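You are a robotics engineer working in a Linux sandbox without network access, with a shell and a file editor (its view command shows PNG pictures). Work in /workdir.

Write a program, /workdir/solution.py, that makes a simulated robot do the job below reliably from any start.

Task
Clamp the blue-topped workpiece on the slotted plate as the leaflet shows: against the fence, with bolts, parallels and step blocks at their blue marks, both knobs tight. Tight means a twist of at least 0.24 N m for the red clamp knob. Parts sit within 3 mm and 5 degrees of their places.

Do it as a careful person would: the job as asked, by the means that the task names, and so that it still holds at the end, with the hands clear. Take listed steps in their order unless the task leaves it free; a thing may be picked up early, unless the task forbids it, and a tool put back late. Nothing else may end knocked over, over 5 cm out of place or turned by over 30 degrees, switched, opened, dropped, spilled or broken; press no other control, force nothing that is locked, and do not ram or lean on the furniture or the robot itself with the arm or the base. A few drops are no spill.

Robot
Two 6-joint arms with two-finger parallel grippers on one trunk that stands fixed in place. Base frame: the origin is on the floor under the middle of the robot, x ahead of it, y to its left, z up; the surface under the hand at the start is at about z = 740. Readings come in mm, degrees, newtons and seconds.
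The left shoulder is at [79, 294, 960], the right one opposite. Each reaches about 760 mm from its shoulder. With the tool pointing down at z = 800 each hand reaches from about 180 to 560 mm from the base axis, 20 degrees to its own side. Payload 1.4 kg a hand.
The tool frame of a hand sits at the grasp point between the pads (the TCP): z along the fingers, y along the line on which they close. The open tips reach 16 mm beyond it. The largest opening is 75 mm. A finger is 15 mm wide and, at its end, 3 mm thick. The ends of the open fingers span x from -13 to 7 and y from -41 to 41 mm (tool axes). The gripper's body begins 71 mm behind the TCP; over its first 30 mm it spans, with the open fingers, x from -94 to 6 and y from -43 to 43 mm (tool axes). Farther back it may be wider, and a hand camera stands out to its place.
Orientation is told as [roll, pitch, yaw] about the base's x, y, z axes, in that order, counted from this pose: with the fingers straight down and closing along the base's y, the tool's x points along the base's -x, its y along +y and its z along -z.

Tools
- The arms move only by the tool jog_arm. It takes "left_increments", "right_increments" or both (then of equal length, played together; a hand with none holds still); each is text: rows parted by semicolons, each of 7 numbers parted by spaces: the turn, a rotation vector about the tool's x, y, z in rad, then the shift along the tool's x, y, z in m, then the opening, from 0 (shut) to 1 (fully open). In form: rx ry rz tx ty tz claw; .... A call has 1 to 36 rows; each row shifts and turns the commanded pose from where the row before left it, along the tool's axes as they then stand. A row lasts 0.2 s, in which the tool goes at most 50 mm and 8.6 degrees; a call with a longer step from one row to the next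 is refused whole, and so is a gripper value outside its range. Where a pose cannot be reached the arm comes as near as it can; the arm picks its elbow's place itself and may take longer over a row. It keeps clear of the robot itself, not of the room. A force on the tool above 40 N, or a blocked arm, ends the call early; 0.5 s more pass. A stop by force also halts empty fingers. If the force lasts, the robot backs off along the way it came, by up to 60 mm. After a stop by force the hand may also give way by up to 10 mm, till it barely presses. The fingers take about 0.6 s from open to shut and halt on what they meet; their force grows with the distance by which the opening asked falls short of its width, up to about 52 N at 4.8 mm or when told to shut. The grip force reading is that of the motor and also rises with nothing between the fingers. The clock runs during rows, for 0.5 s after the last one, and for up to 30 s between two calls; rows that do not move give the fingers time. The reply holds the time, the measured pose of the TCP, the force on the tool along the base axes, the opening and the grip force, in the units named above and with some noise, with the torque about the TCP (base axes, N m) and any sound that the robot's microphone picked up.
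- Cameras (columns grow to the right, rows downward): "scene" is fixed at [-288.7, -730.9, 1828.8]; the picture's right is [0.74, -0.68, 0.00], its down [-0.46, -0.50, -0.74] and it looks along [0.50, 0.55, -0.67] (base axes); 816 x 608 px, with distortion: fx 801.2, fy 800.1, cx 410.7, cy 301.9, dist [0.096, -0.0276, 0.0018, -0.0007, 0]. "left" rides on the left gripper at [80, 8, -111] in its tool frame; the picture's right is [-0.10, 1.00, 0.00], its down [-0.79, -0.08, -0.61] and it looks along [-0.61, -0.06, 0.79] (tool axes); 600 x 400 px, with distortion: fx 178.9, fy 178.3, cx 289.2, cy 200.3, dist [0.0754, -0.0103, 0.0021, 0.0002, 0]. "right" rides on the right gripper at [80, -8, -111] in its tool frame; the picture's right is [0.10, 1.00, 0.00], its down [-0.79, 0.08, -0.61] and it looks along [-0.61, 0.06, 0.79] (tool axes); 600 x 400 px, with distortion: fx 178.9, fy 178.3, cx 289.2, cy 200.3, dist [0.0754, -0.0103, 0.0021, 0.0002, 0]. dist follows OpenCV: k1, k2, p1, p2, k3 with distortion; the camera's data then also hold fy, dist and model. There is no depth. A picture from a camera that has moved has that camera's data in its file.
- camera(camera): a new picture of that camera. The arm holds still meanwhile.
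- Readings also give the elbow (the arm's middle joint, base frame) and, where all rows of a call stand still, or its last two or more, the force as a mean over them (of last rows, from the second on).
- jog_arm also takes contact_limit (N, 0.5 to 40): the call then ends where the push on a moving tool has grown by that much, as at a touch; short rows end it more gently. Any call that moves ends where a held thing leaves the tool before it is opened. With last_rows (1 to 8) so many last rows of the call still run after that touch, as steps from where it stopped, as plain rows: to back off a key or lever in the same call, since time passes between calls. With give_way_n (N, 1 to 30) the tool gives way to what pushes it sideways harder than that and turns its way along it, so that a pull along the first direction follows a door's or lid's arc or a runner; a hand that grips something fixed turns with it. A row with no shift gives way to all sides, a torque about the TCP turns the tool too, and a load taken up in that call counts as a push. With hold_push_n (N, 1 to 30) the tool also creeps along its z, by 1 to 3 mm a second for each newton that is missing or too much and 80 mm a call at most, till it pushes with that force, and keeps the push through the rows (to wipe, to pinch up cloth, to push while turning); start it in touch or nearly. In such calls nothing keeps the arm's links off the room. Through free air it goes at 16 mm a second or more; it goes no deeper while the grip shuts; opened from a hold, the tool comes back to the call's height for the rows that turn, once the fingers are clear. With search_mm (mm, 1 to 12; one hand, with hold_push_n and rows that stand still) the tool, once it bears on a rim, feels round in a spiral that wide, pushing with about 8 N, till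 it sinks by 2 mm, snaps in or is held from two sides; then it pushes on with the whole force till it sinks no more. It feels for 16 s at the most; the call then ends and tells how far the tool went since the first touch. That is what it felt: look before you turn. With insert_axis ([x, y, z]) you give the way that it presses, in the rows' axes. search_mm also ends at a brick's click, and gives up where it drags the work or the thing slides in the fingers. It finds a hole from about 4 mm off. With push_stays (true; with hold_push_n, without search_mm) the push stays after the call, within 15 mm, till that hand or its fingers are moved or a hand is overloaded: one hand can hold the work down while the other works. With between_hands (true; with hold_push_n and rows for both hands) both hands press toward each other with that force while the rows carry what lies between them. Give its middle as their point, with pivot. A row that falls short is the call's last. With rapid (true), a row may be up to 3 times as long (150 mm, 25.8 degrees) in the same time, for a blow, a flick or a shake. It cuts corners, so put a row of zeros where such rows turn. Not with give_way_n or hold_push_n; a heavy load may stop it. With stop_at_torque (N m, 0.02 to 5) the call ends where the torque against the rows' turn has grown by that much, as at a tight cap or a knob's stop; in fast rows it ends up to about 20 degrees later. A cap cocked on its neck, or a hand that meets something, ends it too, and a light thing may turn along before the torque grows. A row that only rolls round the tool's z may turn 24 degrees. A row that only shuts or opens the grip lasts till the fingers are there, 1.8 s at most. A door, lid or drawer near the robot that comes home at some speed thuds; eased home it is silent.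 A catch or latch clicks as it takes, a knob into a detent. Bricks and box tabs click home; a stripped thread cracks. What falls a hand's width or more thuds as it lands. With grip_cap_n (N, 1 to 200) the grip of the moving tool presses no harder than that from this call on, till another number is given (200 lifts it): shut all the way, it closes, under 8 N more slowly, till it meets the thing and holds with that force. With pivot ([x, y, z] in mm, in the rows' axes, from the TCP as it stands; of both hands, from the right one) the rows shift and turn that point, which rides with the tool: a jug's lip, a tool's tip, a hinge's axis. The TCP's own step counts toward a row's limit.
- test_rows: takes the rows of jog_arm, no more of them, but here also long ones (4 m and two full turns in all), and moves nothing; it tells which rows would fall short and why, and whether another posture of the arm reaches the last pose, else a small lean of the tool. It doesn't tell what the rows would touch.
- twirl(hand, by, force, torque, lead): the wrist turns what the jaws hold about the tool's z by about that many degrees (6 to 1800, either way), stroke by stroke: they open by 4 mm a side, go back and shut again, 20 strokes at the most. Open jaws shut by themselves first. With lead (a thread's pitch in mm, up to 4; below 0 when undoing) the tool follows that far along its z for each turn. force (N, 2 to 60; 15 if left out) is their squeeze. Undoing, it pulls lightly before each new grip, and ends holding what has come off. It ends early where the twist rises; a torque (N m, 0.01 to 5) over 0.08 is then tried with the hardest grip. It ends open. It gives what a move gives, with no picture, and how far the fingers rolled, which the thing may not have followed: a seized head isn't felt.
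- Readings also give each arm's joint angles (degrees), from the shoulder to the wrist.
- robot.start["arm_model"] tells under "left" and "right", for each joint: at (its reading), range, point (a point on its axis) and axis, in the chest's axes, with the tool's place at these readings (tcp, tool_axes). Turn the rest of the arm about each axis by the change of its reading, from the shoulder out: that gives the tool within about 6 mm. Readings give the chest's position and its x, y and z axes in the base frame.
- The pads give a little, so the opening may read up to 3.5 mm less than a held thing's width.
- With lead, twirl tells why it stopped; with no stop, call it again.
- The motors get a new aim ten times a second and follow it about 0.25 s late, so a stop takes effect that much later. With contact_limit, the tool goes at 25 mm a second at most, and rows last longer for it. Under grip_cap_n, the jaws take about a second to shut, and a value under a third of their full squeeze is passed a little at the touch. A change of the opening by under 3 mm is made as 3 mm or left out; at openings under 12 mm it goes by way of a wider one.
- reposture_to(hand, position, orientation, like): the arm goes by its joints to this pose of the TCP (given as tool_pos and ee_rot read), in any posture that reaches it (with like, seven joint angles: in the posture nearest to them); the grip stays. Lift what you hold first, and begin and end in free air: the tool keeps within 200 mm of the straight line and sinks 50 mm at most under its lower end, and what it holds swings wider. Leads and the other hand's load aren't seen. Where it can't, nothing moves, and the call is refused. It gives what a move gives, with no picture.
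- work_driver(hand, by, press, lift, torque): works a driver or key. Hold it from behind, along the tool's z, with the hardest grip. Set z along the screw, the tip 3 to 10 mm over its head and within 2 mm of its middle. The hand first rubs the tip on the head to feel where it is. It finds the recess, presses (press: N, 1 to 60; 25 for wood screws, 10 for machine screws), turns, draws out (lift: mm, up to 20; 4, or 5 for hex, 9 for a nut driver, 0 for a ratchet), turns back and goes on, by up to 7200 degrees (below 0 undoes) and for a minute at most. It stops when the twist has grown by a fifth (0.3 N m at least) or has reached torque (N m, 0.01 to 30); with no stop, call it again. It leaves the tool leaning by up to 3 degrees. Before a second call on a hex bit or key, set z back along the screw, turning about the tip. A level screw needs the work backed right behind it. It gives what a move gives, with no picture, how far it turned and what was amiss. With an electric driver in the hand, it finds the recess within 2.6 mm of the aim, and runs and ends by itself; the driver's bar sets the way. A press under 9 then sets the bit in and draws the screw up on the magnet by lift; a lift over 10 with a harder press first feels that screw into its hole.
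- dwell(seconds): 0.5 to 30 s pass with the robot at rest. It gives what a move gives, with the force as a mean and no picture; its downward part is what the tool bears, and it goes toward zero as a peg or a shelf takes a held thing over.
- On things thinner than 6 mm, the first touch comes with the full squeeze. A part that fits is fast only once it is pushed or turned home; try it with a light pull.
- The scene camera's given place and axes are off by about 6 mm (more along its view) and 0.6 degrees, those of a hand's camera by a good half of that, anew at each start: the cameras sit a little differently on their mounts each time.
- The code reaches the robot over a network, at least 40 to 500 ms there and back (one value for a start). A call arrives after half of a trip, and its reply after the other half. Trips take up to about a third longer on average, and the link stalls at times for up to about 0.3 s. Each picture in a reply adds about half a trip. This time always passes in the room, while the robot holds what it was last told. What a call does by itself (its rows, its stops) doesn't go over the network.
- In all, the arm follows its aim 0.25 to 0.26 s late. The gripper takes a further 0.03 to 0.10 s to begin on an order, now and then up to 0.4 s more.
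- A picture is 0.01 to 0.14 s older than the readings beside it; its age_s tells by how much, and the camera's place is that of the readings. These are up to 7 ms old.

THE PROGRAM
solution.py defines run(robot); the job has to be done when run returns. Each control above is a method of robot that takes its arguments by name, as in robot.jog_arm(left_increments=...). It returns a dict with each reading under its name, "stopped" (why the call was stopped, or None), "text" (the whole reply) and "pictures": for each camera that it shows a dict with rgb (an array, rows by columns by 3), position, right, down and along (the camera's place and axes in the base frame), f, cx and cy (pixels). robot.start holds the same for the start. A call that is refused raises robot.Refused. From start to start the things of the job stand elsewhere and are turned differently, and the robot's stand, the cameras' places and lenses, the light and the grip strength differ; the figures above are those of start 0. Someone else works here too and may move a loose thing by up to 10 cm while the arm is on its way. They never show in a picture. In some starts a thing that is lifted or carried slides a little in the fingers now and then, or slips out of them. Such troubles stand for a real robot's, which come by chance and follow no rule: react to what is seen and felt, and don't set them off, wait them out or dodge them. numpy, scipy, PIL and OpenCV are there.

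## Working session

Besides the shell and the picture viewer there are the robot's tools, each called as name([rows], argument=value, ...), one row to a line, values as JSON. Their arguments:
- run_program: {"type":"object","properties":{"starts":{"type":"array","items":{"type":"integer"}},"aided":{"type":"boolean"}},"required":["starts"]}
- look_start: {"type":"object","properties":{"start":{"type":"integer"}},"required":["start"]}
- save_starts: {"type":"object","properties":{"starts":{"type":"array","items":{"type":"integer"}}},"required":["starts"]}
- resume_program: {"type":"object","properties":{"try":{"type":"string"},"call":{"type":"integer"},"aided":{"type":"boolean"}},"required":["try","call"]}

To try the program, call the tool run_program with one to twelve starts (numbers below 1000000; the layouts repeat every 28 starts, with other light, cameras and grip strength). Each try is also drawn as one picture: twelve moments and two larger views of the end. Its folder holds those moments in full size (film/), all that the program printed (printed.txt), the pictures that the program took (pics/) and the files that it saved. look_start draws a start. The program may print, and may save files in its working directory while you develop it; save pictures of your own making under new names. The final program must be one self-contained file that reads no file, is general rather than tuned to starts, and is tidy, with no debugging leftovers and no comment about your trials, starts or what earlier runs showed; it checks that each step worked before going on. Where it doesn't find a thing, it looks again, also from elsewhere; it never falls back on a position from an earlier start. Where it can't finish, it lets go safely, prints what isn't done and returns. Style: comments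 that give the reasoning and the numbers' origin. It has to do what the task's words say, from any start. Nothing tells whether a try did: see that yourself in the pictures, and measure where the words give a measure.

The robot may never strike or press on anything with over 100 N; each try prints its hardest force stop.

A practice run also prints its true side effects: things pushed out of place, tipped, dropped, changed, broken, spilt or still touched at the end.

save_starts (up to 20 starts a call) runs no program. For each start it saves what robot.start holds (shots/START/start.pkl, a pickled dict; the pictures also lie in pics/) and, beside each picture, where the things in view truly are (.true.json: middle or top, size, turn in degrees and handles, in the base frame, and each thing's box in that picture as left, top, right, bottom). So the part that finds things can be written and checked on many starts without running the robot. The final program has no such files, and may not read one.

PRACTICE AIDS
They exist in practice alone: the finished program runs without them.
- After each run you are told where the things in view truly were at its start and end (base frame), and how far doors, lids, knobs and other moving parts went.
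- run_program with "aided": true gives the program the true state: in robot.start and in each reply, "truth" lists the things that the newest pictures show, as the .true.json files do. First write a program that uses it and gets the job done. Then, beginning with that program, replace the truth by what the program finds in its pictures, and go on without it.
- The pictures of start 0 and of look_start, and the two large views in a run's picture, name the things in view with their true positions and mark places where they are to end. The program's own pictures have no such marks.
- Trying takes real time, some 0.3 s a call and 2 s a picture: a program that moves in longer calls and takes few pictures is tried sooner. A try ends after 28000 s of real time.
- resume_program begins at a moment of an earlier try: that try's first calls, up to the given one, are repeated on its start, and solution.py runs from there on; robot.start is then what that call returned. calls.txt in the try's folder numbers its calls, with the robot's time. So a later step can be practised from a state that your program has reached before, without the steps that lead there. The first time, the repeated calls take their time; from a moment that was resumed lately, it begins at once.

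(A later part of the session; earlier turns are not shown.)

```bash
cd /workdir; cat src/85_handler.py; cat exp/log.py exp/truth.py; cat sl.sh
```

```text
# ---------------------------------------------------------------- handling parts

def raised(pose, height):
    return shift(z=height) @ pose


def in_slot(kind, pose):
    """Whether a bolt's head is under the lips of the middle slot."""
    x, y, z = pose[:3, 3]
    return kind is BOLT and abs(x) < 8 and abs(y) < LAND_END + 10 and z < SLOT_FLOOR + 6


class Handler:
    """Takes parts up and sets them down, and checks each move in the hand's camera."""

    PAD_MIDDLE = np.array([0, 0, 8.0])
    HELD = 0.2  # the share of its outline that a held part shows at least
    # Where a part catches on a rim, it is tried at these offsets (mm) along and across the
    # camera's line of sight; along it, the picture tells least.
    OFFSETS = [(0, 0), (0, 0), (1, 0), (-1, 0), (0, 0.8), (0, -0.8), (2, 0), (-2, 0)]

    def __init__(self, rig, scout):
        self.rig, self.scout, self.bench = rig, scout, rig.bench

    def track(self, thing, arm, sideways=2.0, height=0.3):
        """Renew a thing's pose from where the hand is; Mishap if it has gone."""
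        view, kind = self.rig.snap(arm), thing.kind
        sighting = Sighting([view], kind, thing.pose, flat_doubt(thing.pose, sideways, 2, height),
                            self.bench.solids([thing]))
        if sighting.score < Scout.LIKELY:
            raise Mishap(f"a {kind.name} is not where it was expected")
        thing.pose = sighting.pose

    def fit_load(self, arm, view, spread):
        """Fit the load in a picture; `spread` is how it may have moved between the pads."""
        pad = shift(*self.PAD_MIDDLE)
        basis = jacobian(lambda x: pad @ twist(x * spread) @ inv(pad) @ arm.hold, np.zeros(6))
        return Fit([view], arm.load.kind.solid, arm.tool @ arm.hold, basis, self.bench.solids())

    def see_load(self, arm, fresh=False):
        """Check how the load sits in the fingers; returns whether it has slid.

        One picture tells little about depth, so a hold that still fits is left as it is.
        """
        view, kind = self.rig.snap(arm), arm.load.kind
        fit = self.fit_load(arm, view, [0.7, 0.4, 0.5, 1, 1, 1.5])
        loose = self.fit_load(arm, view, [2, 0.5, 4, 1.5, 6, 4])
        if loose.support * loose.count > 1.12 * fit.support * fit.count + 4:
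            fit = loose
        if fit.support < self.HELD:
            raise Mishap(f"a {kind.name} does not sit in the fingers as it should")
        gap = untwist(inv(arm.tool @ arm.hold) @ fit.pose)
        slid = gap @ fit.information @ gap > 25
        if fresh or slid:
            arm.hold = inv(arm.tool) @ fit.pose
        return slid

    def headroom(self, arm, tool, relief):
        """How far the hand and its load must rise from `tool` to clear all that lies round."""
        heights = np.arange(20, 90, 5)
        tools = np.array([raised(tool, height) for height in heights])
        clear = self.rig.room(arm, relief, tools, 8) >= 12
        reach = np.isfinite(comfort(arm.joints(tools), 2))
        return heights[reach & clear].min(initial=heights[reach].max(initial=35))

    def opening_for(self, thing, tool):
        """The opening that leaves the fingers most room, inside and outside."""
        skin = apply(inv(tool) @ thing.pose, thing.kind.skin)
        width = 2 * abs(skin[on_finger(skin, 1), Y]).max(initial=0)
        openings = np.minimum(width + np.array([6, 8, 10, 13, 16]), MAX_OPENING)
        outside = self.bench.relief([thing]).hand_room(np.repeat(tool[None], 5, 0), openings, 0.3)
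        return openings[np.minimum(outside + 1, (openings - width) / 2).argmax()]

    def straddle(self, thing, move):
        """Bring the open fingers down on both sides of a thing; returns the tool's aim."""
        arm, kind = move.arm, thing.kind
        grasp = inv(thing.pose) @ move.start @ inv(move.hold)  # the tool's pose in the part's frame
        tool = thing.pose @ grasp
        arm.grip(self.opening_for(thing, tool))
        height = self.headroom(arm, tool, self.bench.relief(floor=CRUISE))
        self.rig.travel(arm, arm.joints(raised(tool, height)))
        self.track(thing, arm)
        # The last look is taken with the fingertips just above the part.
        tip = apply(tool, np.array([[0, 0, FINGER_TIP]]))[0, Z]
        above = np.clip(apply(thing.pose, kind.solid.corners)[:, Z].max() + 6 - tip, 10, height)
        arm.line(raised(thing.pose @ grasp, above), 8)
        self.track(thing, arm)
        tool = thing.pose @ grasp
        sideways = np.clip((arm.opening - move.width) / 6, 0.7, 1.3)
        arm.settle(raised(tool, above), [sideways, sideways, 3, 1.5, 1.5, 1.5], self.PAD_MIDDLE)
        arm.line(raised(tool, 1), 5, free=False)
        arm.settle(tool, [1.2, 1.2, 0.7, 1.5, 1.5, 1.5], self.PAD_MIDDLE, free=False)
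        if abs(arm.miss(tool, self.PAD_MIDDLE)[Z]) > 2.5:
            raise Mishap(f"the fingers did not get down round a {kind.name}")
        return tool

    def close(self, thing, move):
        move.arm.grip(0)
        if not -4.5 < move.arm.opening - move.width < 2.5:
            raise Mishap(f"the fingers missed a {thing.kind.name}")

    def grasp(self, thing, move):
        arm, tool = move.arm, self.straddle(thing, move)
        # Closing squares the part to the pads and centres it; along them it stays where it was.
        slip = untwist(inv(arm.tool) @ tool) * [1, 0, 1, 0, 1, 0]
        self.close(thing, move)
        arm.load, arm.hold, arm.width = thing, twist(slip) @ move.hold, move.width
        thing.pose = None

    def lift(self, arm):
        """Go straight up until the hand and its load are clear."""
        height = self.headroom(arm, arm.tool, self.bench.relief(floor=CRUISE))
        arm.line(raised(arm.tool, height), 7, free=False)

    def carry(self, arm, pose):
        """Bring the load to a clear height over a pose."""
        for _ in range(3):
            tool = pose @ inv(arm.hold)
            if np.isinf(comfort(arm.joints(tool), 2)):
                raise Mishap(f"the {arm.name} arm cannot bring a {arm.load.kind.name} there")
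            self.rig.travel(arm, arm.joints(raised(tool, self.headroom(arm, tool, self.bench.relief()))))
            if not self.see_load(arm):
                break
        if self.bench.relief().hand_room((pose @ inv(arm.hold))[None], arm.opening + 6, -0.5) < 0:
            raise Mishap(f"a {arm.load.kind.name} has slid too far in the fingers")

    def approach(self, arm, pose, depth, slack=0.4, gap=4.0):
        """Line the load up `gap` above a pose, then let it sink to `depth` below it.

        Returns the height above the pose at which it stopped.
        """
        point, tool = arm.hold[:3, 3], pose @ inv(arm.hold)
        q = arm.joints(tool)
        q[arm.SHOULDER_LIFT] += gap / arm.slope(point, q)[Z, arm.SHOULDER_LIFT]
        arm.line(arm.model.tool(q, arm.play), 6)
        for _ in range(4):
            self.see_load(arm)
            point, tool = arm.hold[:3, 3], pose @ inv(arm.hold)
            if arm.settle(tool, [slack, slack, 1.5, 1, 1, 1], point, above=True):
                break
        arm.sink(point, depth - arm.miss(tool, point)[Z])
        return -arm.miss(tool, point)[Z]

    def push(self, arm, pose):
        """Press the load straight towards a pose; returns by how much it stays short.

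        The arm is so soft that 10 mm make only 2 N sideways and 5 N downward.
        """
        tool = pose @ inv(arm.hold)
        arm.line(tool, 3, free=False)
        return arm.miss(tool, arm.hold[:3, 3])[:3]

    def insert(self, arm, mouth):
        """Lower the load into its hole or onto its bolt, which it meets at the pose `mouth`."""
        self.carry(arm, mouth)
        sight = unit(arm.tool @ arm.model.mount()[:, 2] * [1, 1, 0, 0])[:3]
        for offset in np.array(self.OFFSETS) @ [sight, np.cross([0, 0, 1], sight)]:
            self.approach(arm, shift(*offset) @ mouth, 3)
            # Sinking on aslant would jam it; now that it is guided, a straight push will do.
            if self.push(arm, raised(shift(*offset) @ mouth, -9))[Z] > -5.5:
                return
        raise Mishap(f"a {arm.load.kind.name} would not go in")

    def lower(self, arm, pose):
        """Press the load lightly down to a pose, and check that it has got there."""
        if self.push(arm, raised(pose, -3))[Z] < -5:
            raise Mishap(f"a {arm.load.kind.name} does not go all the way down")

    def put(self, arm, pose, slack=0.6):
        """Stand the load, which is above it, on a flat support."""
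        if self.approach(arm, pose, 2, slack) > 2:
            raise Mishap(f"a {arm.load.kind.name} met something before it was down")

    def let_go(self, arm, pose):
        """Let go of the load, which then rests at about `pose`, and lift the hand off it."""
        thing, now = arm.load, arm.tool @ arm.hold
        thing.pose = shift(*(now - pose)[:2, 3]) @ pose
        arm.grip(self.opening_for(thing, arm.tool))
        arm.load = None
        self.lift(arm)

    def release(self, arm, pose):
        """Let go of the load and see where it has come to rest."""
        thing = arm.load
        self.let_go(arm, pose)
        self.track(thing, arm, 1.5, 0.15)

    def fetch(self, thing, target):
        """Take a thing in a grasp that suits the stop that `target()` makes; returns the move."""
        for _ in range(6):
            self.scout.locate(thing)
            stop = target()
            move = plan(self.rig, thing, stop)
            self.grasp(thing, move)
            self.lift(move.arm)
            self.see_load(move.arm, fresh=True)
            if move.target is stop:
                return move
            self.carry(move.arm, move.end)
            self.put(move.arm, move.end, 1.5)
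            self.release(move.arm, move.end)
        raise Mishap(f"a {thing.kind.name} could not be brought into a fit grasp")

    def set_aside(self, arm):
        """Put the load down on a free spot of the table, however it sits in the fingers."""
        thing, relief = arm.load, self.bench.relief()
        self.lift(arm)
        spots = table_spots(self.rig, thing.kind, arm.tool[:3, 3])
        poses = np.array([shift(*spot) @ turn(Z, heading) @ rest @ same for spot in spots
                          for heading in range(0, 360, 30) for rest in thing.kind.rests
                          for same in thing.kind.symmetry])
        tools = poses @ inv(arm.hold)
        cost = comfort(arm.joints(tools)) + 6 * tools[:, Z, Z] - poses[:, Z, Z]
        best = np.argsort(cost)[:min(60, np.isfinite(cost).sum())]
        if not len(best):
            raise Mishap(f"there is nowhere to put a {thing.kind.name} down")
        # If it has slid up between the fingers, it must be let go just above the table.
        gaps = np.arange(0, 40, 2)
        room = np.array([relief.hand_room(raised(tools[best], gap), arm.opening + 6) for gap in gaps])
        lowest = np.where(room.max(0) > 1, gaps[(room > 1).argmax(0)], 99)
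        choice = (cost[best] + lowest).argmin()
        tool = raised(tools[best[choice]], lowest[choice])
        self.rig.travel(arm, arm.joints(raised(tool, self.headroom(arm, tool, relief))))
        self.rig.snap(arm)
        arm.line(raised(tool, -1), 5, free=False)
        self.let_go(arm, poses[best[choice]])

    def recover(self):
        """After a mishap: empty the hands safely and take them clear."""
        for arm in self.rig.arms:
            if arm.load:
                arm.grip(0)
                pose = arm.tool @ arm.hold
                if arm.opening < 2.5:
                    arm.load.pose, arm.load = pose, None  # the search begins where it fell
                elif in_slot(arm.load.kind, pose):
                    self.let_go(arm, pose)
                else:
                    self.set_aside(arm)
            elif arm.claw == 0:
                arm.grip(arm.opening + 10)
            if abs(arm.q - PARKED).max() > 10:
                self.lift(arm)
import pickle, builtins, time as _time, traceback, functools
_f=open('dbg.txt','w')
np.set_printoptions(precision=2,suppress=True,linewidth=220)
def dbg(*a): builtins.print(*a,file=_f,flush=True)
SNAPS=[];_n=[0];TRUTH={};CALLS=[0];NOW=[0.]
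class Spy:
    """counts calls, keeps truth"""
    def __init__(s,r): s._r=r;s.start=r.start;s.Refused=r.Refused;s._note(r.start)
    def _note(s,rep):
        NOW[0]=rep.get('time_s',NOW[0])
        if rep.get('truth'): TRUTH['last']=rep['truth']
        for t in rep.get('truth') or []: TRUTH[t['name'],tuple(t['centre'])]=t
    def __getattr__(s,n):
        if n.startswith('_'): raise AttributeError(n)
        f=getattr(s._r,n)
        def g(**kw):
            CALLS[0]+=1;rep=f(**kw);s._note(rep);return rep
        return g
_pic=Arm.picture
def _picture(self):
    _n[0]+=1;return _pic(self)
Arm.picture=_picture
_snap=Rig.snap
def _snapw(self,arm,**kw):
    v=_snap(self,arm,**kw);v.n=_n[0]
    SNAPS.append(dict(n=_n[0],call=CALLS[0],name=arm.name,pose=v.pose,tool=arm.tool,opening=arm.opening,base=arm.model.base(),q=arm.q,play=arm.play,locked=v.locked,hold=arm.hold,brown=arm.brown.copy(),load=arm.load and arm.load.kind.name,things=[(t.kind.name,t.pose) for t in self.bench.things],fixtures={n:self.bench.fixtures.get(s) for n,s in(('board',BOARD),('leaflet',LEAFLET))},truth=TRUTH.get('last')))
    dbg('    snap',_n[0],arm.name[0],'t=%.0f'%NOW[0],'plate n=%d s=%.2f'%(v.plate.count,v.plate.support),untwist(v.plate.pose).round(1) if v.locked else 'UNLOCKED')
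    return v
Rig.snap=_snapw
def dump(**kw): pickle.dump(dict(snaps=SNAPS,truth=[v for k,v in TRUTH.items() if k!='last'],**kw),open('log.pkl','wb'))
_send=Arm.send
def _sendw(self,commands,**kw):
    try: _send(self,commands,**kw)
    except Mishap as e: dbg('  !! MISHAP',e,self.q);raise
    extra=[l for l in self.reply['text'].split('\n') if not l.startswith(('left_','right_','time_s','chest','left joints allow','right joints allow')) and l.strip()]
    if extra or abs(self.q-commands[-1]).max()>4: dbg('  !! send',self.name,(self.q-commands[-1]),self.q,extra,self.reply[self.name+'_force'],'t=%.0f'%NOW[0])
Arm.send=_sendw
def P6(p): return 'None' if p is None else '(%.1f %.1f %.1f yaw %.1f tilt %.1f)'%(*p[:3,3],np.degrees(np.arctan2(p[1,0],p[0,0])),np.degrees(np.arccos(np.clip(p[2,2],-1,1))))
def vs_truth(rig,thing,pose=None):
    pose=thing.pose if pose is None else pose
    if pose is None or 'last' not in TRUTH: return ''
    T=[t for t in true_things(TRUTH['last'],plate_origin(rig.arms[0].model.base())) if t.kind is thing.kind]
    if not T: return 'truth?'
    m=thing.kind.middle(pose);t=min(T,key=lambda t:norm(t.middle-m))
    return 'err %s yaw %.0f%s'%((m-t.middle).round(1),thing.kind.gap(t.pose,pose)[5],' T%d'%t.tilt if t.tilt else '')
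_sightings=Scout.sightings
def _sightingsw(self,views,kind,*a,**k):
    S=_sightings(self,views,kind,*a,**k);dbg('   sightings',kind.name,[v.n for v in views][-3:],' | '.join('%.2f+%.2f %s'%(s.contrast,s.fit.support,s.middle.round()) for s in S[:4]));return S
Scout.sightings=_sightingsw
_inspect=Scout.inspect
def _inspectw(self,t,*a):
    _inspect(self,t,*a);dbg('  inspect',t.kind.name,P6(t.pose),vs_truth(self.rig,t),'cpu %.0f'%_time.process_time())
Scout.inspect=_inspectw
LOGQ=[]
def _wrap(cls,name,after,before=None):
    f=getattr(cls,name)
    def g(self,*a,**k):
        if before: before(self,*a,**k)
        r=f(self,*a,**k);after(self,r,*a,**k);return r
    setattr(cls,name,g)
_wrap(Arm,'send',lambda s,r,*a,**k:LOGQ.append((NOW[0],s.side,*s.command,*s.q,*s.reply[s.name+'_force'],*s.reply[s.name+'_wrist_torque'],s.opening,s.reply[s.name+'_gripper_force'])))
_c0=[0]
def _b(s,*a,**k): _c0[0]=CALLS[0]
_wrap(Arm,'settle',lambda s,r,goal,slack,point,*a,**k:dbg('     settle',CALLS[0]-_c0[0],s.miss(goal,point),a),_b)
_wrap(Arm,'grip',lambda s,r,o:dbg('     grip %.1f -> %.1f'%(o,s.opening)))
def _tb(s,t,*a,**k): s._p=t.pose
_wrap(Handler,'track',lambda s,r,t,*a:dbg('   track',t.kind.name,P6(t.pose),'moved',t.kind.gap(s._p,t.pose).round(1),vs_truth(s.rig,t)),_tb)
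_S=Sighting.__init__
def _Sw(self,views,*a,**k):
    _S(self,views,*a,**k)
    if len(views)==1 and sys._getframe(1).f_code.co_name=='track': dbg('     sight c=%.2f s=%.2f n=%d'%(self.contrast,self.fit.support,self.fit.count))
import sys
Sighting.__init__=_Sw
_wrap(Handler,'fit_load',lambda s,f,arm,v,sp:(lambda g:dbg('     load s=%.2f n=%d'%(f.support,f.count),untwist(inv(arm.tool)@f.pose@inv(arm.hold)).round(1),'d2=%.0f'%(g@f.information@g)))(untwist(inv(arm.tool@arm.hold)@f.pose)))
_wrap(Handler,'see_load',lambda s,r,arm,**k:dbg('   see_load','SLID' if r else '',P6(arm.tool@arm.hold),vs_truth(s.rig,arm.load,arm.tool@arm.hold)))
_wrap(Handler,'approach',lambda s,r,arm,pose,*a,**k:dbg('  approach ->%.1f'%r,P6(arm.tool@arm.hold),'F',arm.reply[arm.name+'_force']))
def _pk(s,t,m):
    tl=m.start@inv(m.hold);dbg(' pick',t.kind.name,m.arm.name,'cost %.1f w %.0f'%(m.cost,m.width),'tilt %.0f'%np.degrees(np.arccos(-tl[2,2])),'q',m.arm.joints(tl).round(),'hold',untwist(m.hold).round(),'to',P6(m.end))
_wrap(Handler,'straddle',lambda *a:None,_pk)
_wrap(Handler,'push',lambda s,r,arm,*a,**k:dbg('  push short',r.round(1),P6(arm.tool@arm.hold)))
_wrap(Scout,'review',lambda s,r,t,*a:dbg('  review',t.kind.name,P6(t.pose),vs_truth(s.rig,t)))
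_wrap(Job,'do',lambda s,r,kind,end,*a:dbg('DONE',kind.name,end,P6(s.placed[kind,end].pose),'call',CALLS[0],'t=%.0f cpu %.0f'%(NOW[0],_time.process_time())),lambda s,kind,end,*a:dbg('STEP',kind.name,end))
_wrap(Winder,'swing',lambda s,r,a,b,free:free or dbg('   wind %d'%b,'miss',s.arm.miss(s.tool(b),Handler.PAD_MIDDLE).round(1),'F',s.arm.reply[s.arm.name+'_force'],'T',s.arm.reply[s.arm.name+'_wrist_torque'],'w',s.arm.opening))
def print(*a): dbg('PRINT',*a,'t=%.0f'%NOW[0])
CHECK={};RESUME=None
FIX=dict(plate=PLATE,board=BOARD,leaflet=LEAFLET,beam=BEAM,tall=TALL_ZONE,lz=LEAFLET_ZONE);FIXN={v:k for k,v in FIX.items()}
def save_state(job,name):
    b=job.bench
    CHECK[name]=dict(call=CALLS[0],n=_n[0],arms=[dict({k:v for k,v in vars(a).items() if k in('q','play','command','lead','bias','claw','brown','width')},state=a.model.state,cov=a.model.covariance) for a in job.rig.arms],
      things=[t.pose for t in b.things],placed={(k.name,e):b.things.index(t) for (k,e),t in job.placed.items()},litter=np.packbits(b.litter),fixtures={FIXN[s]:p for s,p in b.fixtures.items() if s in FIXN},zones={FIXN[s]:p for s,p in b.zones.items() if s in FIXN})
    CHECK[name]=pickle.loads(pickle.dumps(CHECK[name]));pickle.dump(CHECK,open('check.pkl','wb'))
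def load_state(job,S):
    b=job.bench;K={k.name:k for k in Bench.PARTS}
    for a,s in zip(job.rig.arms,S['arms']):
        a.model.state=s.pop('state');a.model.covariance=s.pop('cov');vars(a).update(s)
    for t,p in zip(b.things,S['things']): t.pose=p
    job.placed.update({(K[k],e):b.things[i] for (k,e),i in S['placed'].items()})
    b.litter=np.unpackbits(S['litter'])[:b.litter.size].reshape(b.litter.shape)>0
    b.fixtures={FIX[k]:p for k,p in S['fixtures'].items()};b.zones={FIX[k]:p for k,p in S['zones'].items()};b.begun=True;CALLS[0]=S['call']
_do=Job.do
def _dow(self,kind,end,*a):
    if (kind,end) in self.placed: return
    save_state(self,'%s%d'%(kind.name,end));_do(self,kind,end,*a);save_state(self,'last')
Job.do=_dow
def run(robot):
    job=Job(Spy(robot))
    if RESUME: load_state(job,pickle.loads(RESUME));job.scout.survey=lambda:None
    try: job.run()
    except Exception: dbg(traceback.format_exc());builtins.print(traceback.format_exc()[-100:])
    finally: dump(q=np.array(LOGQ))
NAMES={'blue-topped workpiece':WORKPIECE,'short parallel':PARALLEL,'tall step block':BLOCK,'strap clamp':STRAP,'stop fence':FENCE,'slot bolt':BOLT,'thick washer':WASHER,'red clamp knob':KNOB}
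def plate_origin(base):
    o=inv(base)[:3,3];return np.array([round(o[0]/50)*50,round((o[1]-40)/50)*50+40,740-TABLE])
def true_things(truth,origin):
    out=[]
    for t in truth:
        if t['name'] in NAMES:
            k=NAMES[t['name']];th=Thing(k,shift(*(np.array(t['centre'])-origin))@turn(Z,t['yaw'])@shift(*-k.solid.middle));th.tilt=t.get('tilt',0);out.append(th)
    return out
#!/bin/bash
# short log: sl.sh run
grep -E "^(STEP|DONE|PRINT| pick|  approach|  push|  review|  !!|Traceback|[A-Za-z<>_.]*(Error|Mishap))|SLID" /workdir/runs/$1/dbg.txt | grep -v ^STEP | cut -c1-${2:-150}
```

```bash
cd /workdir; ls runs/024_start0 runs/024_start0/film | head -40; grep -vE "^    snap" runs/024_start0/dbg.txt | grep -nE "DONE|STEP|!!|PRINT|pick|review|track" | cut -c1-200 | head -40; grep -E "wind|DONE" runs/024_start0/dbg.txt | awk '/DONE/{exit} {print}' | tail -14 | cut -c1-140
```

```text
runs/024_start0:
calls.txt
check.pkl
dbg.txt
film
film.png
log.pkl
pics
printed.txt
solution.py

runs/024_start0/film:
00_1338s.png
01_1409s.png
02_1488s.png
03_1567s.png
04_1652s.png
05_1741s.png
06_1834s.png
07_1932s.png
08_2034s.png
09_2143s.png
10_2259s.png
11_2260s.png
1:STEP knob -1
2:  review bolt (0.8 -43.4 -13.7 yaw -90.0 tilt 0.3) err [-0.2 -0.2  0.3] yaw 0
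5: pick knob left cost 1.5 w 30 tilt 8 q [ 58.  37. 107.  27.  89.   5.] hold [   0.   -0.   20. -175.  -35.   11.] to (0.8 -43.1 64.3 yaw 135.0 tilt 0.0)
8:   track knob (-146.4 -49.6 -29.6 yaw 14.0 tilt 0.1) moved [ 0.1 -0.3 -0.   0.   0.  -0. ] err [ 0.6 -0.6  0.4] yaw 0
10:   track knob (-146.6 -49.6 -29.7 yaw 14.4 tilt 0.1) moved [-0.2 -0.  -0.   0.   0.   0. ] err [ 0.4 -0.6  0.3] yaw 0
56:   track knob (1.0 -44.1 56.5 yaw 136.0 tilt 0.0) moved [ 0.2  0.5  0.2 -0.  -0.   0. ] err [ 0.  -0.1  0.5] yaw 0
57: pick knob right cost 2.1 w 30 tilt 0 q [ 45.  50.  64.  67.  88. -69.] hold [ -1.  -0.  21. 177.  35.   0.] to (0.0 -43.0 51.5 yaw -89.0 tilt 0.0)
60:   track knob (0.9 -43.6 56.6 yaw 134.8 tilt 0.0) moved [ 0.4 -0.3  0.1  0.   0.  -0. ] err [-0.1  0.4  0.6] yaw 0
62:   track knob (0.5 -43.7 56.6 yaw 134.1 tilt 0.0) moved [ 0.2  0.4  0.   0.   0.  -0. ] err [-0.5  0.3  0.6] yaw 0
160:   track knob (-0.1 -43.6 51.2 yaw 106.1 tilt 0.0) moved [-0.5  0.3  1.2 -0.   0.  -0. ] err [-0.1  0.4  1.2] yaw -0
161:  review knob (0.1 -43.5 51.1 yaw 106.0 tilt 0.0) err [0.1 0.5 1.1] yaw -0
162:DONE knob -1 (0.1 -43.5 51.1 yaw 106.0 tilt 0.0) call 923 t=1771 cpu 7
163:STEP knob 1
164:  review bolt (-0.1 43.2 -13.8 yaw 90.0 tilt 0.1) err [-0.1  0.2  0.2] yaw 1
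167: pick knob right cost 2.0 w 30 tilt 8 q [ -8.  27. 128.  31.  82.  59.] hold [ -0.   0.  20. -34. 169.  -2.] to (-0.1 43.3 64.2 yaw -90.0 tilt 0.0)
170:   track knob (-83.4 -311.7 -20.5 yaw -1.4 tilt 0.0) moved [-0.   0.8  0.1 -0.  -0.  -0. ] err [-0.4  0.3  1.5] yaw 0
172:   track knob (-83.6 -311.6 -20.5 yaw -1.6 tilt 0.0) moved [-0.2  0.1  0.1 -0.  -0.  -0. ] err [-0.6  0.4  1.5] yaw 0
202:   track knob (-1.3 44.2 60.9 yaw -90.3 tilt 0.0) moved [ 0.4  0.5  4.7 -0.  -0.  -0. ] err [-1.3  2.2  4.9] yaw -0
203: pick knob left cost 1.6 w 30 tilt 0 q [26. 32. 94. 52. 89. 93.] hold [   1.   -0.   21.   35. -177.   -0.] to (0.0 43.0 51.5 yaw 44.7 tilt 0.0)
206:   track knob (-1.7 40.5 60.8 yaw -90.4 tilt 0.0) moved [ 3.7 -0.4 -0.  -0.  -0.  -0. ] err [-1.7 -1.5  4.8] yaw -0
208:   track knob (-1.7 40.2 60.8 yaw -89.7 tilt 0.0) moved [ 0.3  0.  -0.  -0.   0.   0. ] err [-1.7 -1.8  4.8] yaw 0
347:PRINT knob: a knob does not get tight t=2259
   wind 90 miss [-1.2  0.2  0.2  0.1  0.1 -0.4] F [3.1, 2.6, 0.0] T [-0.01, 0.0, 0.08] w 29.1
   wind 135 miss [-1.8  0.5  0.4 -0.1  0.2 -0.3] F [5.9, 3.1, 0.5] T [0.01, -0.01, 0.09] w 29.1
   wind 180 miss [-0.9  0.4  0.5 -0.1  0.2 -0.1] F [6.0, 4.0, 0.6] T [-0.02, -0.04, 0.09] w 29.1
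   wind 45 miss [-0.4 -0.2  0.4  0.6 -0.1 -1. ] F [-7.8, -7.4, 0.3] T [0.15, -0.04, 0.05] w 29.1
   wind 90 miss [-2.1  0.2  0.1 -0.   0.1 -0.8] F [7.3, 4.7, 0.5] T [0.03, -0.06, 0.07] w 29.1
   wind 135 miss [-0.5  0.7  0.6  0.1  0.2 -0.8] F [-1.2, -0.1, -0.2] T [0.16, -0.03, 0.12] w 29.1
   wind 180 miss [ 0.4 -0.1  0.4 -0.1  0.4 -0.9] F [8.8, 4.5, 0.4] T [-0.2, 0.14, 0.19] w 29.1
   wind 45 miss [-1.  -0.3 -0.1  0.2  0.1 -1.6] F [0.4, 0.0, 1.5] T [0.09, 0.09, 0.17] w 29.4
   wind 90 miss [-1.8  0.2 -0.6  0.1  0.5 -1.8] F [11.0, 7.4, 1.5] T [-0.04, 0.23, 0.26] w 29.4
   wind 105 miss [-1.7  0.5 -0.1  0.2  0.4 -2.2] F [6.9, 5.8, 0.2] T [-0.03, -0.09, 0.31] w 29.4
   wind 120 miss [-1.8  0.6 -0.1  0.4  0.8 -2.5] F [6.8, 6.2, 1.0] T [0.1, -0.2, 0.32] w 29.1
   wind 135 miss [-1.6  1.1  0.1  0.3  1.1 -2.3] F [6.0, 4.5, 1.4] T [-0.28, 0.09, 0.39] w 29.4
   wind 150 miss [-1.6  1.4 -0.   0.5  1.3 -2.7] F [8.5, 5.8, 0.4] T [-0.4, 0.2, 0.46] w 29.4
   wind 165 miss [-0.8  0.9  0.3  0.3  1.6 -3.5] F [7.5, 5.3, 0.2] T [-0.39, 0.16, 0.67] w 29.7
```

```bash
cd /workdir; cat ed.py; cat src/40_vision.py | sed -n 1,170p
```

```text
def sub(f,a,b):
    f='/workdir/'+f;s=open(f).read();assert s.count(a)==1,(f,s.count(a),a);open(f,'w').write(s.replace(a,b))
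def between(f,a,b,new):
    f='/workdir/'+f;s=open(f).read();i=s.index(a);j=s.index(b,i) if b else len(s);open(f,'w').write(s[:i]+new+s[j:])


# ---------------------------------------------------------------- pictures and edge fitting

class View:
    """A picture with its camera's pose and the solids (with poses) that may block its sight."""

    def __init__(self, picture, pose, blockers=(), brown=0):
        self.rgb = picture["rgb"].astype(np.float32)
        self.brown = brown  # the table's log_colour for this camera
        self.focal = np.array([picture["f"], picture["fy"]])
        self.centre = np.array([picture["cx"], picture["cy"]])
        self.distortion = np.array(picture["dist"], float)
        self.pose = pose
        self.blockers = list(blockers)

    @property
    def eye(self):
        return self.pose[:3, 3]

    def project(self, points):
        local = (points - self.eye) @ self.pose[:3, :3]
        x, y = np.moveaxis(local[..., :2] / np.maximum(local[..., 2:], 1e-3), -1, 0)
        k1, k2, p1, p2, _ = self.distortion
        # The lens polynomial folds back far outside the picture, so it is cut off there.
        r2 = np.minimum(x * x + y * y, 5)
        gain = 1 + k1 * r2 + k2 * r2 * r2
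        bent = [x * gain + 2 * p1 * x * y + p2 * (r2 + 2 * x * x),
                y * gain + 2 * p2 * x * y + p1 * (r2 + 2 * y * y)]
        pixels = np.stack(bent, -1) * self.focal + self.centre
        return np.where((r2 < 5)[..., None], pixels, -999.0)

    def colours(self, pixels):
        """Colours at a two-dimensional array of pixel positions."""
        return cv2.remap(self.rgb, pixels.astype(np.float32), None, cv2.INTER_LINEAR,
                         borderMode=cv2.BORDER_REPLICATE)

    def painted(self, points, paint):
        colour = log_colour(self.colours(self.project(points))) - self.brown
        return paint(*np.moveaxis(colour, -1, 0)).astype(np.float32)

    def frames(self, pixels):
        return ((pixels > 4) & (pixels < np.array(self.rgb.shape[1::-1]) - 5)).all(-1)

    def sees(self, points, others=()):
        """Which points lie inside the picture with nothing in front of them."""
        seen = self.frames(self.project(points))
        rays = unit(points - self.eye)
        for solid, pose in self.blockers + list(others):
            middle = apply(pose, solid.middle[None])[0] - self.eye
            close = seen & (middle @ middle - (rays @ middle) ** 2 < solid.radius ** 2)
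            if close.any():
                back = inv(pose)
                seen[close] = ~solid.hides(apply(back, points[close]), apply(back, self.eye[None])[0])
        return seen


class Profiles:
    """Edge strength across each visible edge point of a shape, within `reach` pixels."""

    STEP = 0.5

    def __init__(self, views, shape, pose, reach, others):
        self.offsets = np.arange(-reach, reach + 0.01, self.STEP)
        parts = [(np.zeros((0, len(self.offsets))), np.zeros((0, 6)), np.zeros(0, bool))]
        parts += filter(None, (self.sample(view, shape, pose, others) for view in views))
        self.strength, self.slope, self.outline = (np.concatenate(p) for p in zip(*parts))

    def sample(self, view, shape, pose, others):
        rows, outline = shape.edges(apply(inv(pose), view.eye[None])[0])
        points = apply(pose, rows[:, :3])
        seen = view.sees(points, others)
        rows, outline, points = rows[seen], outline[seen], points[seen]
        if not len(rows):
            return None
        pixels = view.project(points)
        tangent = unit(view.project(points + 0.1 * rows[:, 3:6] @ pose[:3, :3].T) - pixels)
        normal = tangent[:, ::-1] * [-1, 1]
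        moved = [view.project(apply(pose @ twist(e), rows[:, :3])) for e in np.eye(6) * 0.01]
        slope = ((np.array(moved) - pixels) * normal).sum(-1).T / 0.01
        wider = np.arange(-4, len(self.offsets) + 4) * self.STEP + self.offsets[0]
        line = pixels[:, None] + normal[:, None] * wider[:, None]
        c = sum(view.colours(line + aside * tangent[:, None]) for aside in (-0.9, 0, 0.9)) / 3
        step = (c[:, 2:-6] + c[:, 3:-5] - c[:, 5:-3] - c[:, 6:-2]) / 2
        ridge = 2 * c[:, 4:-4] - c[:, :-8] - c[:, 8:]
        tint, stroke = rows[:, None, 6:9], rows[:, 9, None, None] > 0
        tinted = (np.where(stroke, ridge, step) * tint).sum(-1)
        strength = np.where(tint.any(-1), tinted, norm(step, axis=-1) / 1.5)
        # Whatever a typical place along the profiles shows is grain, not edge.
        strength = np.maximum(strength - np.percentile(abs(strength), 40), 0)
        return strength, slope, outline

    def best_step(self, basis, mean, rng):
        """The step (in units of `basis`) that lays the most edge points on edges.

        Random trials, drawn ever closer round the best ones, avoid the nearest wrong edge.
        """
        some = rng.permutation(len(self.slope))[:250]
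        score = self.strength[some] / (self.strength[some] + 15)
        slope, spread = self.slope[some] @ basis / self.STEP, np.eye(basis.shape[1])
        centre, count = mean.copy(), len(self.offsets)
        for blur in (3.0, 2.0, 1.2, 0.7):
            soft = cv2.GaussianBlur(score, (0, 1), blur)
            trials = centre + rng.standard_normal((1200, len(mean))) @ spread
            trials[0] = 0
            at = (trials @ slope.T + count / 2).astype(int).clip(0, count - 1)
            value = soft[np.arange(len(some)), at].mean(1) - 0.003 * ((trials - mean) ** 2).sum(1)
            elite = trials[np.argsort(-value)[:25]]
            centre = elite[:8].mean(0)
            spread = np.linalg.cholesky(np.cov(elite.T) + 1e-6 * np.eye(len(mean))).T
        return centre

    def peaks(self):
        """For each point the offset of the best edge near it, and a weight from 0 to 1."""
        s = self.strength
        crest = (s[:, 1:-1] >= s[:, :-2]) & (s[:, 1:-1] > s[:, 2:])
        merit = crest * np.sqrt(s[:, 1:-1]) * np.exp(-0.25 * self.offsets[1:-1] ** 2)
        best, rows = merit.argmax(1) + 1, np.arange(len(s))
        before, top, after = (s[rows, best + k] for k in (-1, 0, 1))
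        within = 0.5 * (before - after) / np.minimum(before - 2 * top + after, -1e-3)
        weight = crest[rows, best - 1] * ((top - 3) / 15).clip(0, 1)
        return self.offsets[best] + self.STEP * within.clip(-1, 1), weight


class Fit:
    """The pose at which a shape's edges lie on those of the pictures.

    The columns of `basis` are the one-sigma twists by which the guess may be off. `support` is
    the share of the outline that found an edge, `count` the number of outline points in sight
    and `information` the inverse covariance of the result.
    """

    EDGE_NOISE = 0.8  # px; far above the scatter of a point, as neighbours err together

    def __init__(self, views, shape, guess, basis, others=()):
        self.pose, self.support, self.count = guess, 0.0, 0
        self.information = np.zeros((6, 6))
        step = np.zeros(basis.shape[1])
        rng = np.random.default_rng(0)
        found = Profiles(views, shape, guess, 2, others)
        if len(found.slope) < 8:
            return
        reach = np.percentile(norm(found.slope @ basis, axis=1), 80)
        while reach > 1.0:
            found = Profiles(views, shape, self.pose, min(round(2.5 * reach) + 2, 40), others)
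            if len(found.slope) < 8:
                return
            share = reach / np.percentile(norm(found.slope @ basis, axis=1), 80)
            step += share * found.best_step(basis * share, np.zeros(len(step)), rng)
            self.pose, reach = guess @ twist(basis @ step), reach / 3
        for _ in range(3):
            found = Profiles(views, shape, self.pose, 3, others)
            if len(found.slope) < 8:
                return
            offset, weight = found.peaks()
            slope, change = found.slope @ basis, np.zeros(len(step))
            for scale in (1.5, 1.0, 0.6, 0.5):
                trust = weight / (1 + ((offset - slope @ change) / scale) ** 2) ** 2
                weighted = slope.T * trust / self.EDGE_NOISE ** 2
                change = np.linalg.solve(weighted @ slope + np.eye(len(step)),
                                         weighted @ offset - step)
            step += change
            self.pose = guess @ twist(basis @ step)
        hit = np.sqrt(weight) * np.exp(-((offset - slope @ change) / 0.8) ** 2)
        self.count = int(found.outline.sum())
        self.support = hit[found.outline].sum() / max(self.count, 8)
        self.information = (found.slope.T * trust) @ found.slope / self.EDGE_NOISE ** 2
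```

```bash
cd /workdir; cat src/45_finder.py
```

```text
# ---------------------------------------------------------------- finding things

def level_grid(x, y, cell, height):
    x, y = np.meshgrid(np.arange(*x, cell), np.arange(*y, cell), indexing="ij")
    return np.stack([x, y, np.full(x.shape, height)], -1).astype(float)


def mosaic(views, points, paint, others=()):
    """Mean paint at a sheet of points, the nearer views weighing more, and the total weight."""
    total, weight = np.zeros((2,) + points.shape[:2], np.float32)
    for view in views:
        distance = norm(points - view.eye, axis=-1)
        near = distance[::2, ::2] < 480  # every other cell will do for what is hidden
        near[near] = view.sees(points[::2, ::2][near], others)
        near = cv2.resize(np.uint8(near), distance.shape[::-1], interpolation=cv2.INTER_NEAREST)
        share = near * (200 / distance) ** 2
        total += share * view.painted(points, paint)
        weight += share
    return total / np.maximum(weight, 1e-6), weight


def pattern_poses(image, points, pattern, headings):
    """For each heading the pose where a flat pattern(x, y) best fits the image; best first."""
    cell = points[1, 0, 0] - points[0, 0, 0]
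    sheet = level_grid((-240, 241), (-240, 241), cell, 0)
    found = []
    for heading in headings:
        x, y, _ = np.moveaxis(apply(turn(Z, -heading), sheet), -1, 0)
        match = cv2.filter2D(image, -1, pattern(x, y).astype(np.float32),
                             borderType=cv2.BORDER_CONSTANT)
        best = np.unravel_index(match.argmax(), match.shape)
        found.append((match[best], shift(*points[best]) @ turn(Z, heading)))
    return [pose for _, pose in sorted(found, key=lambda item: -item[0])]


def plate_guesses(view):
    """Likely poses of the plate, from its pattern of red slots and pockets in a bright frame."""
    def pattern(x, y):
        x, y = abs(x), abs(y)
        sunk = (y > LAND_END) | (x < SLOT_HALF) | (abs(x - SLOT_PITCH) < SLOT_HALF)
        return (2.5 * (sunk & (x < RIM_X) & (y < RIM_Y))
                - ((x < RIM_X + RIM_WIDTH) & (y < RIM_Y + RIM_WIDTH)))

    points = level_grid((-260, 300), (-400, 400), 2.5, 0)
    red, weight = mosaic([view], points, lambda red, blue, light: red)
    red = np.where(weight > 0, red - np.median(red[weight > 0]), 0).clip(-0.3, 0.3)
    return pattern_poses(red, points, pattern, range(-24, 25, 4))[:4]


def table_brown(views):
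    """The table's colour in a camera, from the strip that runs round the plate."""
    points = level_grid((-160, 190), (-200, 300), 8, TABLE).reshape(-1, 3)
    colours = [view.colours(view.project(points[view.sees(points, [(PLATE, np.eye(4))])])[None])[0]
               for view in views]
    return np.median(log_colour(np.vstack(colours)), 0)


def flat_doubt(pose, sideways, heading, height=0.5, lean=0.2):
    """A basis for Fit, for something that lies on a level surface."""
    return np.kron(np.eye(2), pose[:3, :3].T) * [sideways, sideways, height, lean, lean, heading]


def best_fit(views, shape, guesses, basis):
    fits = [Fit(views, shape, guess, basis) for guess in guesses]
    return max(fits, key=lambda fit: fit.support * min(fit.count, 300))


def pale_outline(views, height, margin, headings):
    """The pose of something paler than the table; margin(x, y) is the distance outside its edge."""
    def pattern(x, y):
        distance = margin(x, y)
        return -np.sign(distance) * (abs(distance) < 9)

    points = level_grid((TABLE_FRONT, 300), (TABLE_RIGHT, TABLE_LEFT), 3, height)
    light, weight = mosaic(views, points, lambda red, blue, light: light, [(PLATE, np.eye(4))])
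    seen = (weight > 0).astype(np.float32)
    around = cv2.GaussianBlur(light, (0, 0), 4) / (cv2.GaussianBlur(seen, (0, 0), 4) + 1e-6)
    # Clipping lets a long faint edge count for more than a short glaring one.
    return pattern_poses(seen * (light - around).clip(-0.08, 0.08), points, pattern, headings)[0]


def find_board(views):
    best = pale_outline(views, TABLE + 8, lambda x, y: np.maximum(abs(x) - 150, abs(y) - 62),
                        range(-90, 90, 3)) @ shift(z=-8)
    return best_fit(views, BOARD, best @ turns(2), flat_doubt(best, 3, 1.5))


def find_leaflet(views):
    """The leaflet's pose, from the foot of its 436 mm wide sheet."""
    return pale_outline(views, TABLE, lambda x, y: np.where(x < 15, np.maximum(-x, abs(y) - 218), 99),
                        range(-12, 13))


def stencil(pieces, size):
    """The cells that convex pieces (corners counted in cells from the middle) cover, and a band
    round them."""
    inside = np.zeros((size, size), np.uint8)
    for piece in pieces:
        corners = ((piece + size // 2) * 16).astype(np.int32)
        cv2.fillConvexPoly(inside, cv2.convexHull(corners), 1, shift=4)
    band = cv2.dilate(inside, np.ones((7, 7), np.uint8)) - inside
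    return inside.astype(np.float32), band.astype(np.float32)


def template(inside, band):
    return inside / (inside.sum() + 1) - band / (band.sum() + 1)


class Window:
    """How much of a paint one view shows on a small screen that stands at `centre` and faces it."""

    SIZE = 72

    def __init__(self, view, centre, half, paint, others):
        self.eye, self.centre, self.cell = view.eye, centre, 2 * half / self.SIZE
        self.ahead = unit(centre - view.eye)
        right = unit(np.cross(view.pose[:3, 1], self.ahead))
        self.axes = np.array([right, np.cross(self.ahead, right)])
        steps = (np.indices((self.SIZE,) * 2)[::-1].transpose(1, 2, 0) - self.SIZE // 2) * self.cell
        points = centre + steps @ self.axes
        # Only what is well in front of the screen can hide the part.
        nearer = points[::2, ::2].reshape(-1, 3)
        nearer = nearer + 0.4 * half * unit(view.eye - nearer)
        coarse = view.sees(nearer, others).reshape(self.SIZE // 2, -1)
        self.open = np.kron(coarse, np.ones((2, 2))).astype(np.float32)
        self.paint = view.painted(points, paint)

    def silhouette(self, pieces, pose):
        rays = [apply(pose, piece) - self.eye for piece in pieces]
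        scale = norm(self.centre - self.eye) / self.cell
        return stencil([scale * r @ self.axes.T / (r @ self.ahead)[:, None] for r in rays], self.SIZE)

    def contrast(self, pieces, pose):
        """Paint inside the silhouette less paint around it, and the share that is in sight."""
        inside, band = self.silhouette(pieces, pose)
        seen = [(area * self.open).sum() + 1 for area in (inside, band)]
        means = [(area * self.open * self.paint).sum() / n for area, n in zip((inside, band), seen)]
        return means[0] - means[1], (seen[0] - 1) / (inside.sum() + 1)

    def slide(self, pieces, pose):
        """The best contrast within 10 cells of the pose, and the pose moved there on its level."""
        image = np.pad(self.open * (self.paint - 0.3), 10)
        match = cv2.matchTemplate(image, template(*self.silhouette(pieces, pose)), cv2.TM_CCORR)
        _, score, _, best = cv2.minMaxLoc(match)
        ray = self.centre - self.eye + (np.array(best) - 10) * self.cell @ self.axes
        moved = self.eye + ray * (self.centre - self.eye)[2] / min(ray[2], -1) - self.centre
        return score, shift(*moved) @ pose


class Sighting:
    """A guess at a part's pose, refined and scored in the views that show it best."""

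    def __init__(self, views, kind, guess, basis, others, odds=0.0):
        views = closest_views(views, kind.middle(guess), others)
        # The guess may be turned about the part's middle rather than about its foot.
        swing = np.cross(kind.solid.middle, np.radians(basis[3:]), axisb=0, axisc=0)
        self.fit = Fit(views, kind.solid, guess, basis + np.vstack([swing, 0 * swing]), others)
        self.kind, self.pose, self.middle = kind, self.fit.pose, kind.middle(self.fit.pose)
        self.contrast = paint_contrast(views, kind.patch(self.pose), kind.paint, self.pose, others)
        if kind.shiny:
            self.contrast += 0.5 * paint_contrast(views, kind.shiny, bright_steel, self.pose, others)
        # Most parts stand upright, so other attitudes must be clearly better to win.
        upright = abs((self.pose @ kind.symmetry)[:, 2, 2].max() - 1) < 0.1
        self.score = self.contrast + self.fit.support + odds - (0 if upright else 0.08)


def closest_views(views, point, others, count=3):
    around = point + 8 * np.vstack([np.eye(3), -np.eye(2, 3)])
    ranked = sorted((norm(view.eye - point) / view.sees(around, others).mean().clip(1e-3), i)
                    for i, view in enumerate(views))
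    return [views[i] for cost, i in ranked[:count] if cost < min(600, 2.2 * ranked[0][0])]


def paint_contrast(views, patch, paint, pose, others):
    corners = apply(pose, np.vstack(patch))
    half = 1.2 * norm(corners - corners.mean(0), axis=1).max() + 6
    results = [Window(view, corners.mean(0), half, paint, others).contrast(patch, pose)
               for view in views]
    return sum(c * share for c, share in results) / max(sum(share for _, share in results), 0.6)


def paint_spots(views, paint, patch, attitudes, points, others, count):
    """Places on a sheet of points where the paint looks like the patch does from above."""
    image, weight = mosaic(views, points, paint, others)
    image = np.where(weight > 0, image, 0.3).astype(np.float32)
    cell = points[1, 0, 0] - points[0, 0, 0]
    outlines = [[apply(pose, piece)[:, 1::-1] / cell for piece in patch] for pose in attitudes]
    match = np.max([cv2.filter2D(image, -1, template(*stencil(o, 45))) for o in outlines], 0)
    # Tall parts smear when views are merged, so a plain blot of their size counts as well.
    width = np.ptp(np.vstack(outlines[0]), axis=0).min()
    match += cv2.GaussianBlur(image, (0, 0), width / 3) - cv2.GaussianBlur(image, (0, 0), 1.5 * width)
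    peak = (match >= cv2.dilate(match, np.ones((15, 15), np.uint8))) & (match > 0.2)
    peak &= cv2.erode(np.uint8(weight > 0), np.ones((3, 3), np.uint8)) > 0
    return points[peak][np.argsort(-match[peak])[:count]]


def pose_guesses(views, kind, ground, others, spots):
    """Poses on the sheet of points `ground` whose silhouettes fit the kind's paint; best first."""
    guesses = []
    for rest in kind.rests:
        patch = kind.patch(rest)
        offset = apply(rest, np.vstack(patch)).mean(0)
        alike = (rest @ kind.symmetry @ inv(rest))[:, 2, 2] > 0.99
        attitudes = turn(Z, np.arange(0, 360 / alike.sum(), 9)) @ shift(*-offset) @ rest
        sheet = ground + [0, 0, offset[2]]
        for spot in paint_spots(views, kind.paint, patch, attitudes, sheet, others, spots):
            for view in closest_views(views, spot, others, 1):
                window = Window(view, spot, 1.2 * kind.solid.radius + 8, kind.paint, others)
                slid = [window.slide(patch, pose) for pose in shift(*spot) @ attitudes]
                scores, poses = map(np.array, zip(*slid))
                scores *= (scores >= np.roll(scores, 1)) & (scores >= np.roll(scores, -1))
                for i in np.argsort(-scores)[:min(2, (scores > 0.25).sum())]:
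                    near = closest_views(views, kind.middle(poses[i]), others)
                    guesses.append((paint_contrast(near, patch, kind.paint, poses[i], others), poses[i]))
    return [pose for _, pose in sorted(guesses, key=lambda guess: -guess[0])]


def find(views, kind, ground, others, spots, expected=(), seats=()):
    """Sightings of parts of a kind, each at a place of its own; the best first.

    `expected` are poses from earlier sightings, `seats` those that a socket or peg prescribes.
    """
    guesses = [*expected, *pose_guesses(views, kind, ground, others, spots)[:6 + spots]]
    found = [Sighting(views, kind, pose, flat_doubt(pose, 2.5, 4, 2), others) for pose in guesses]
    # A part may also lean on something; six free numbers fit better by chance, hence the odds.
    found += [Sighting(views, kind, s.pose, flat_doubt(s.pose, 3, 4, 4, 9), others, -0.15)
              for s in sorted(found, key=lambda s: -s.score)[:4]]
    found += [Sighting(views, kind, pose, flat_doubt(pose, 1.5, 1, 1), others, 0.25) for pose in seats]
    apart = []
    for sighting in sorted(found, key=lambda sighting: -sighting.score):
        if all(norm(sighting.middle - other.middle) > 16 for other in apart):
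            apart.append(sighting)
    return apart
```

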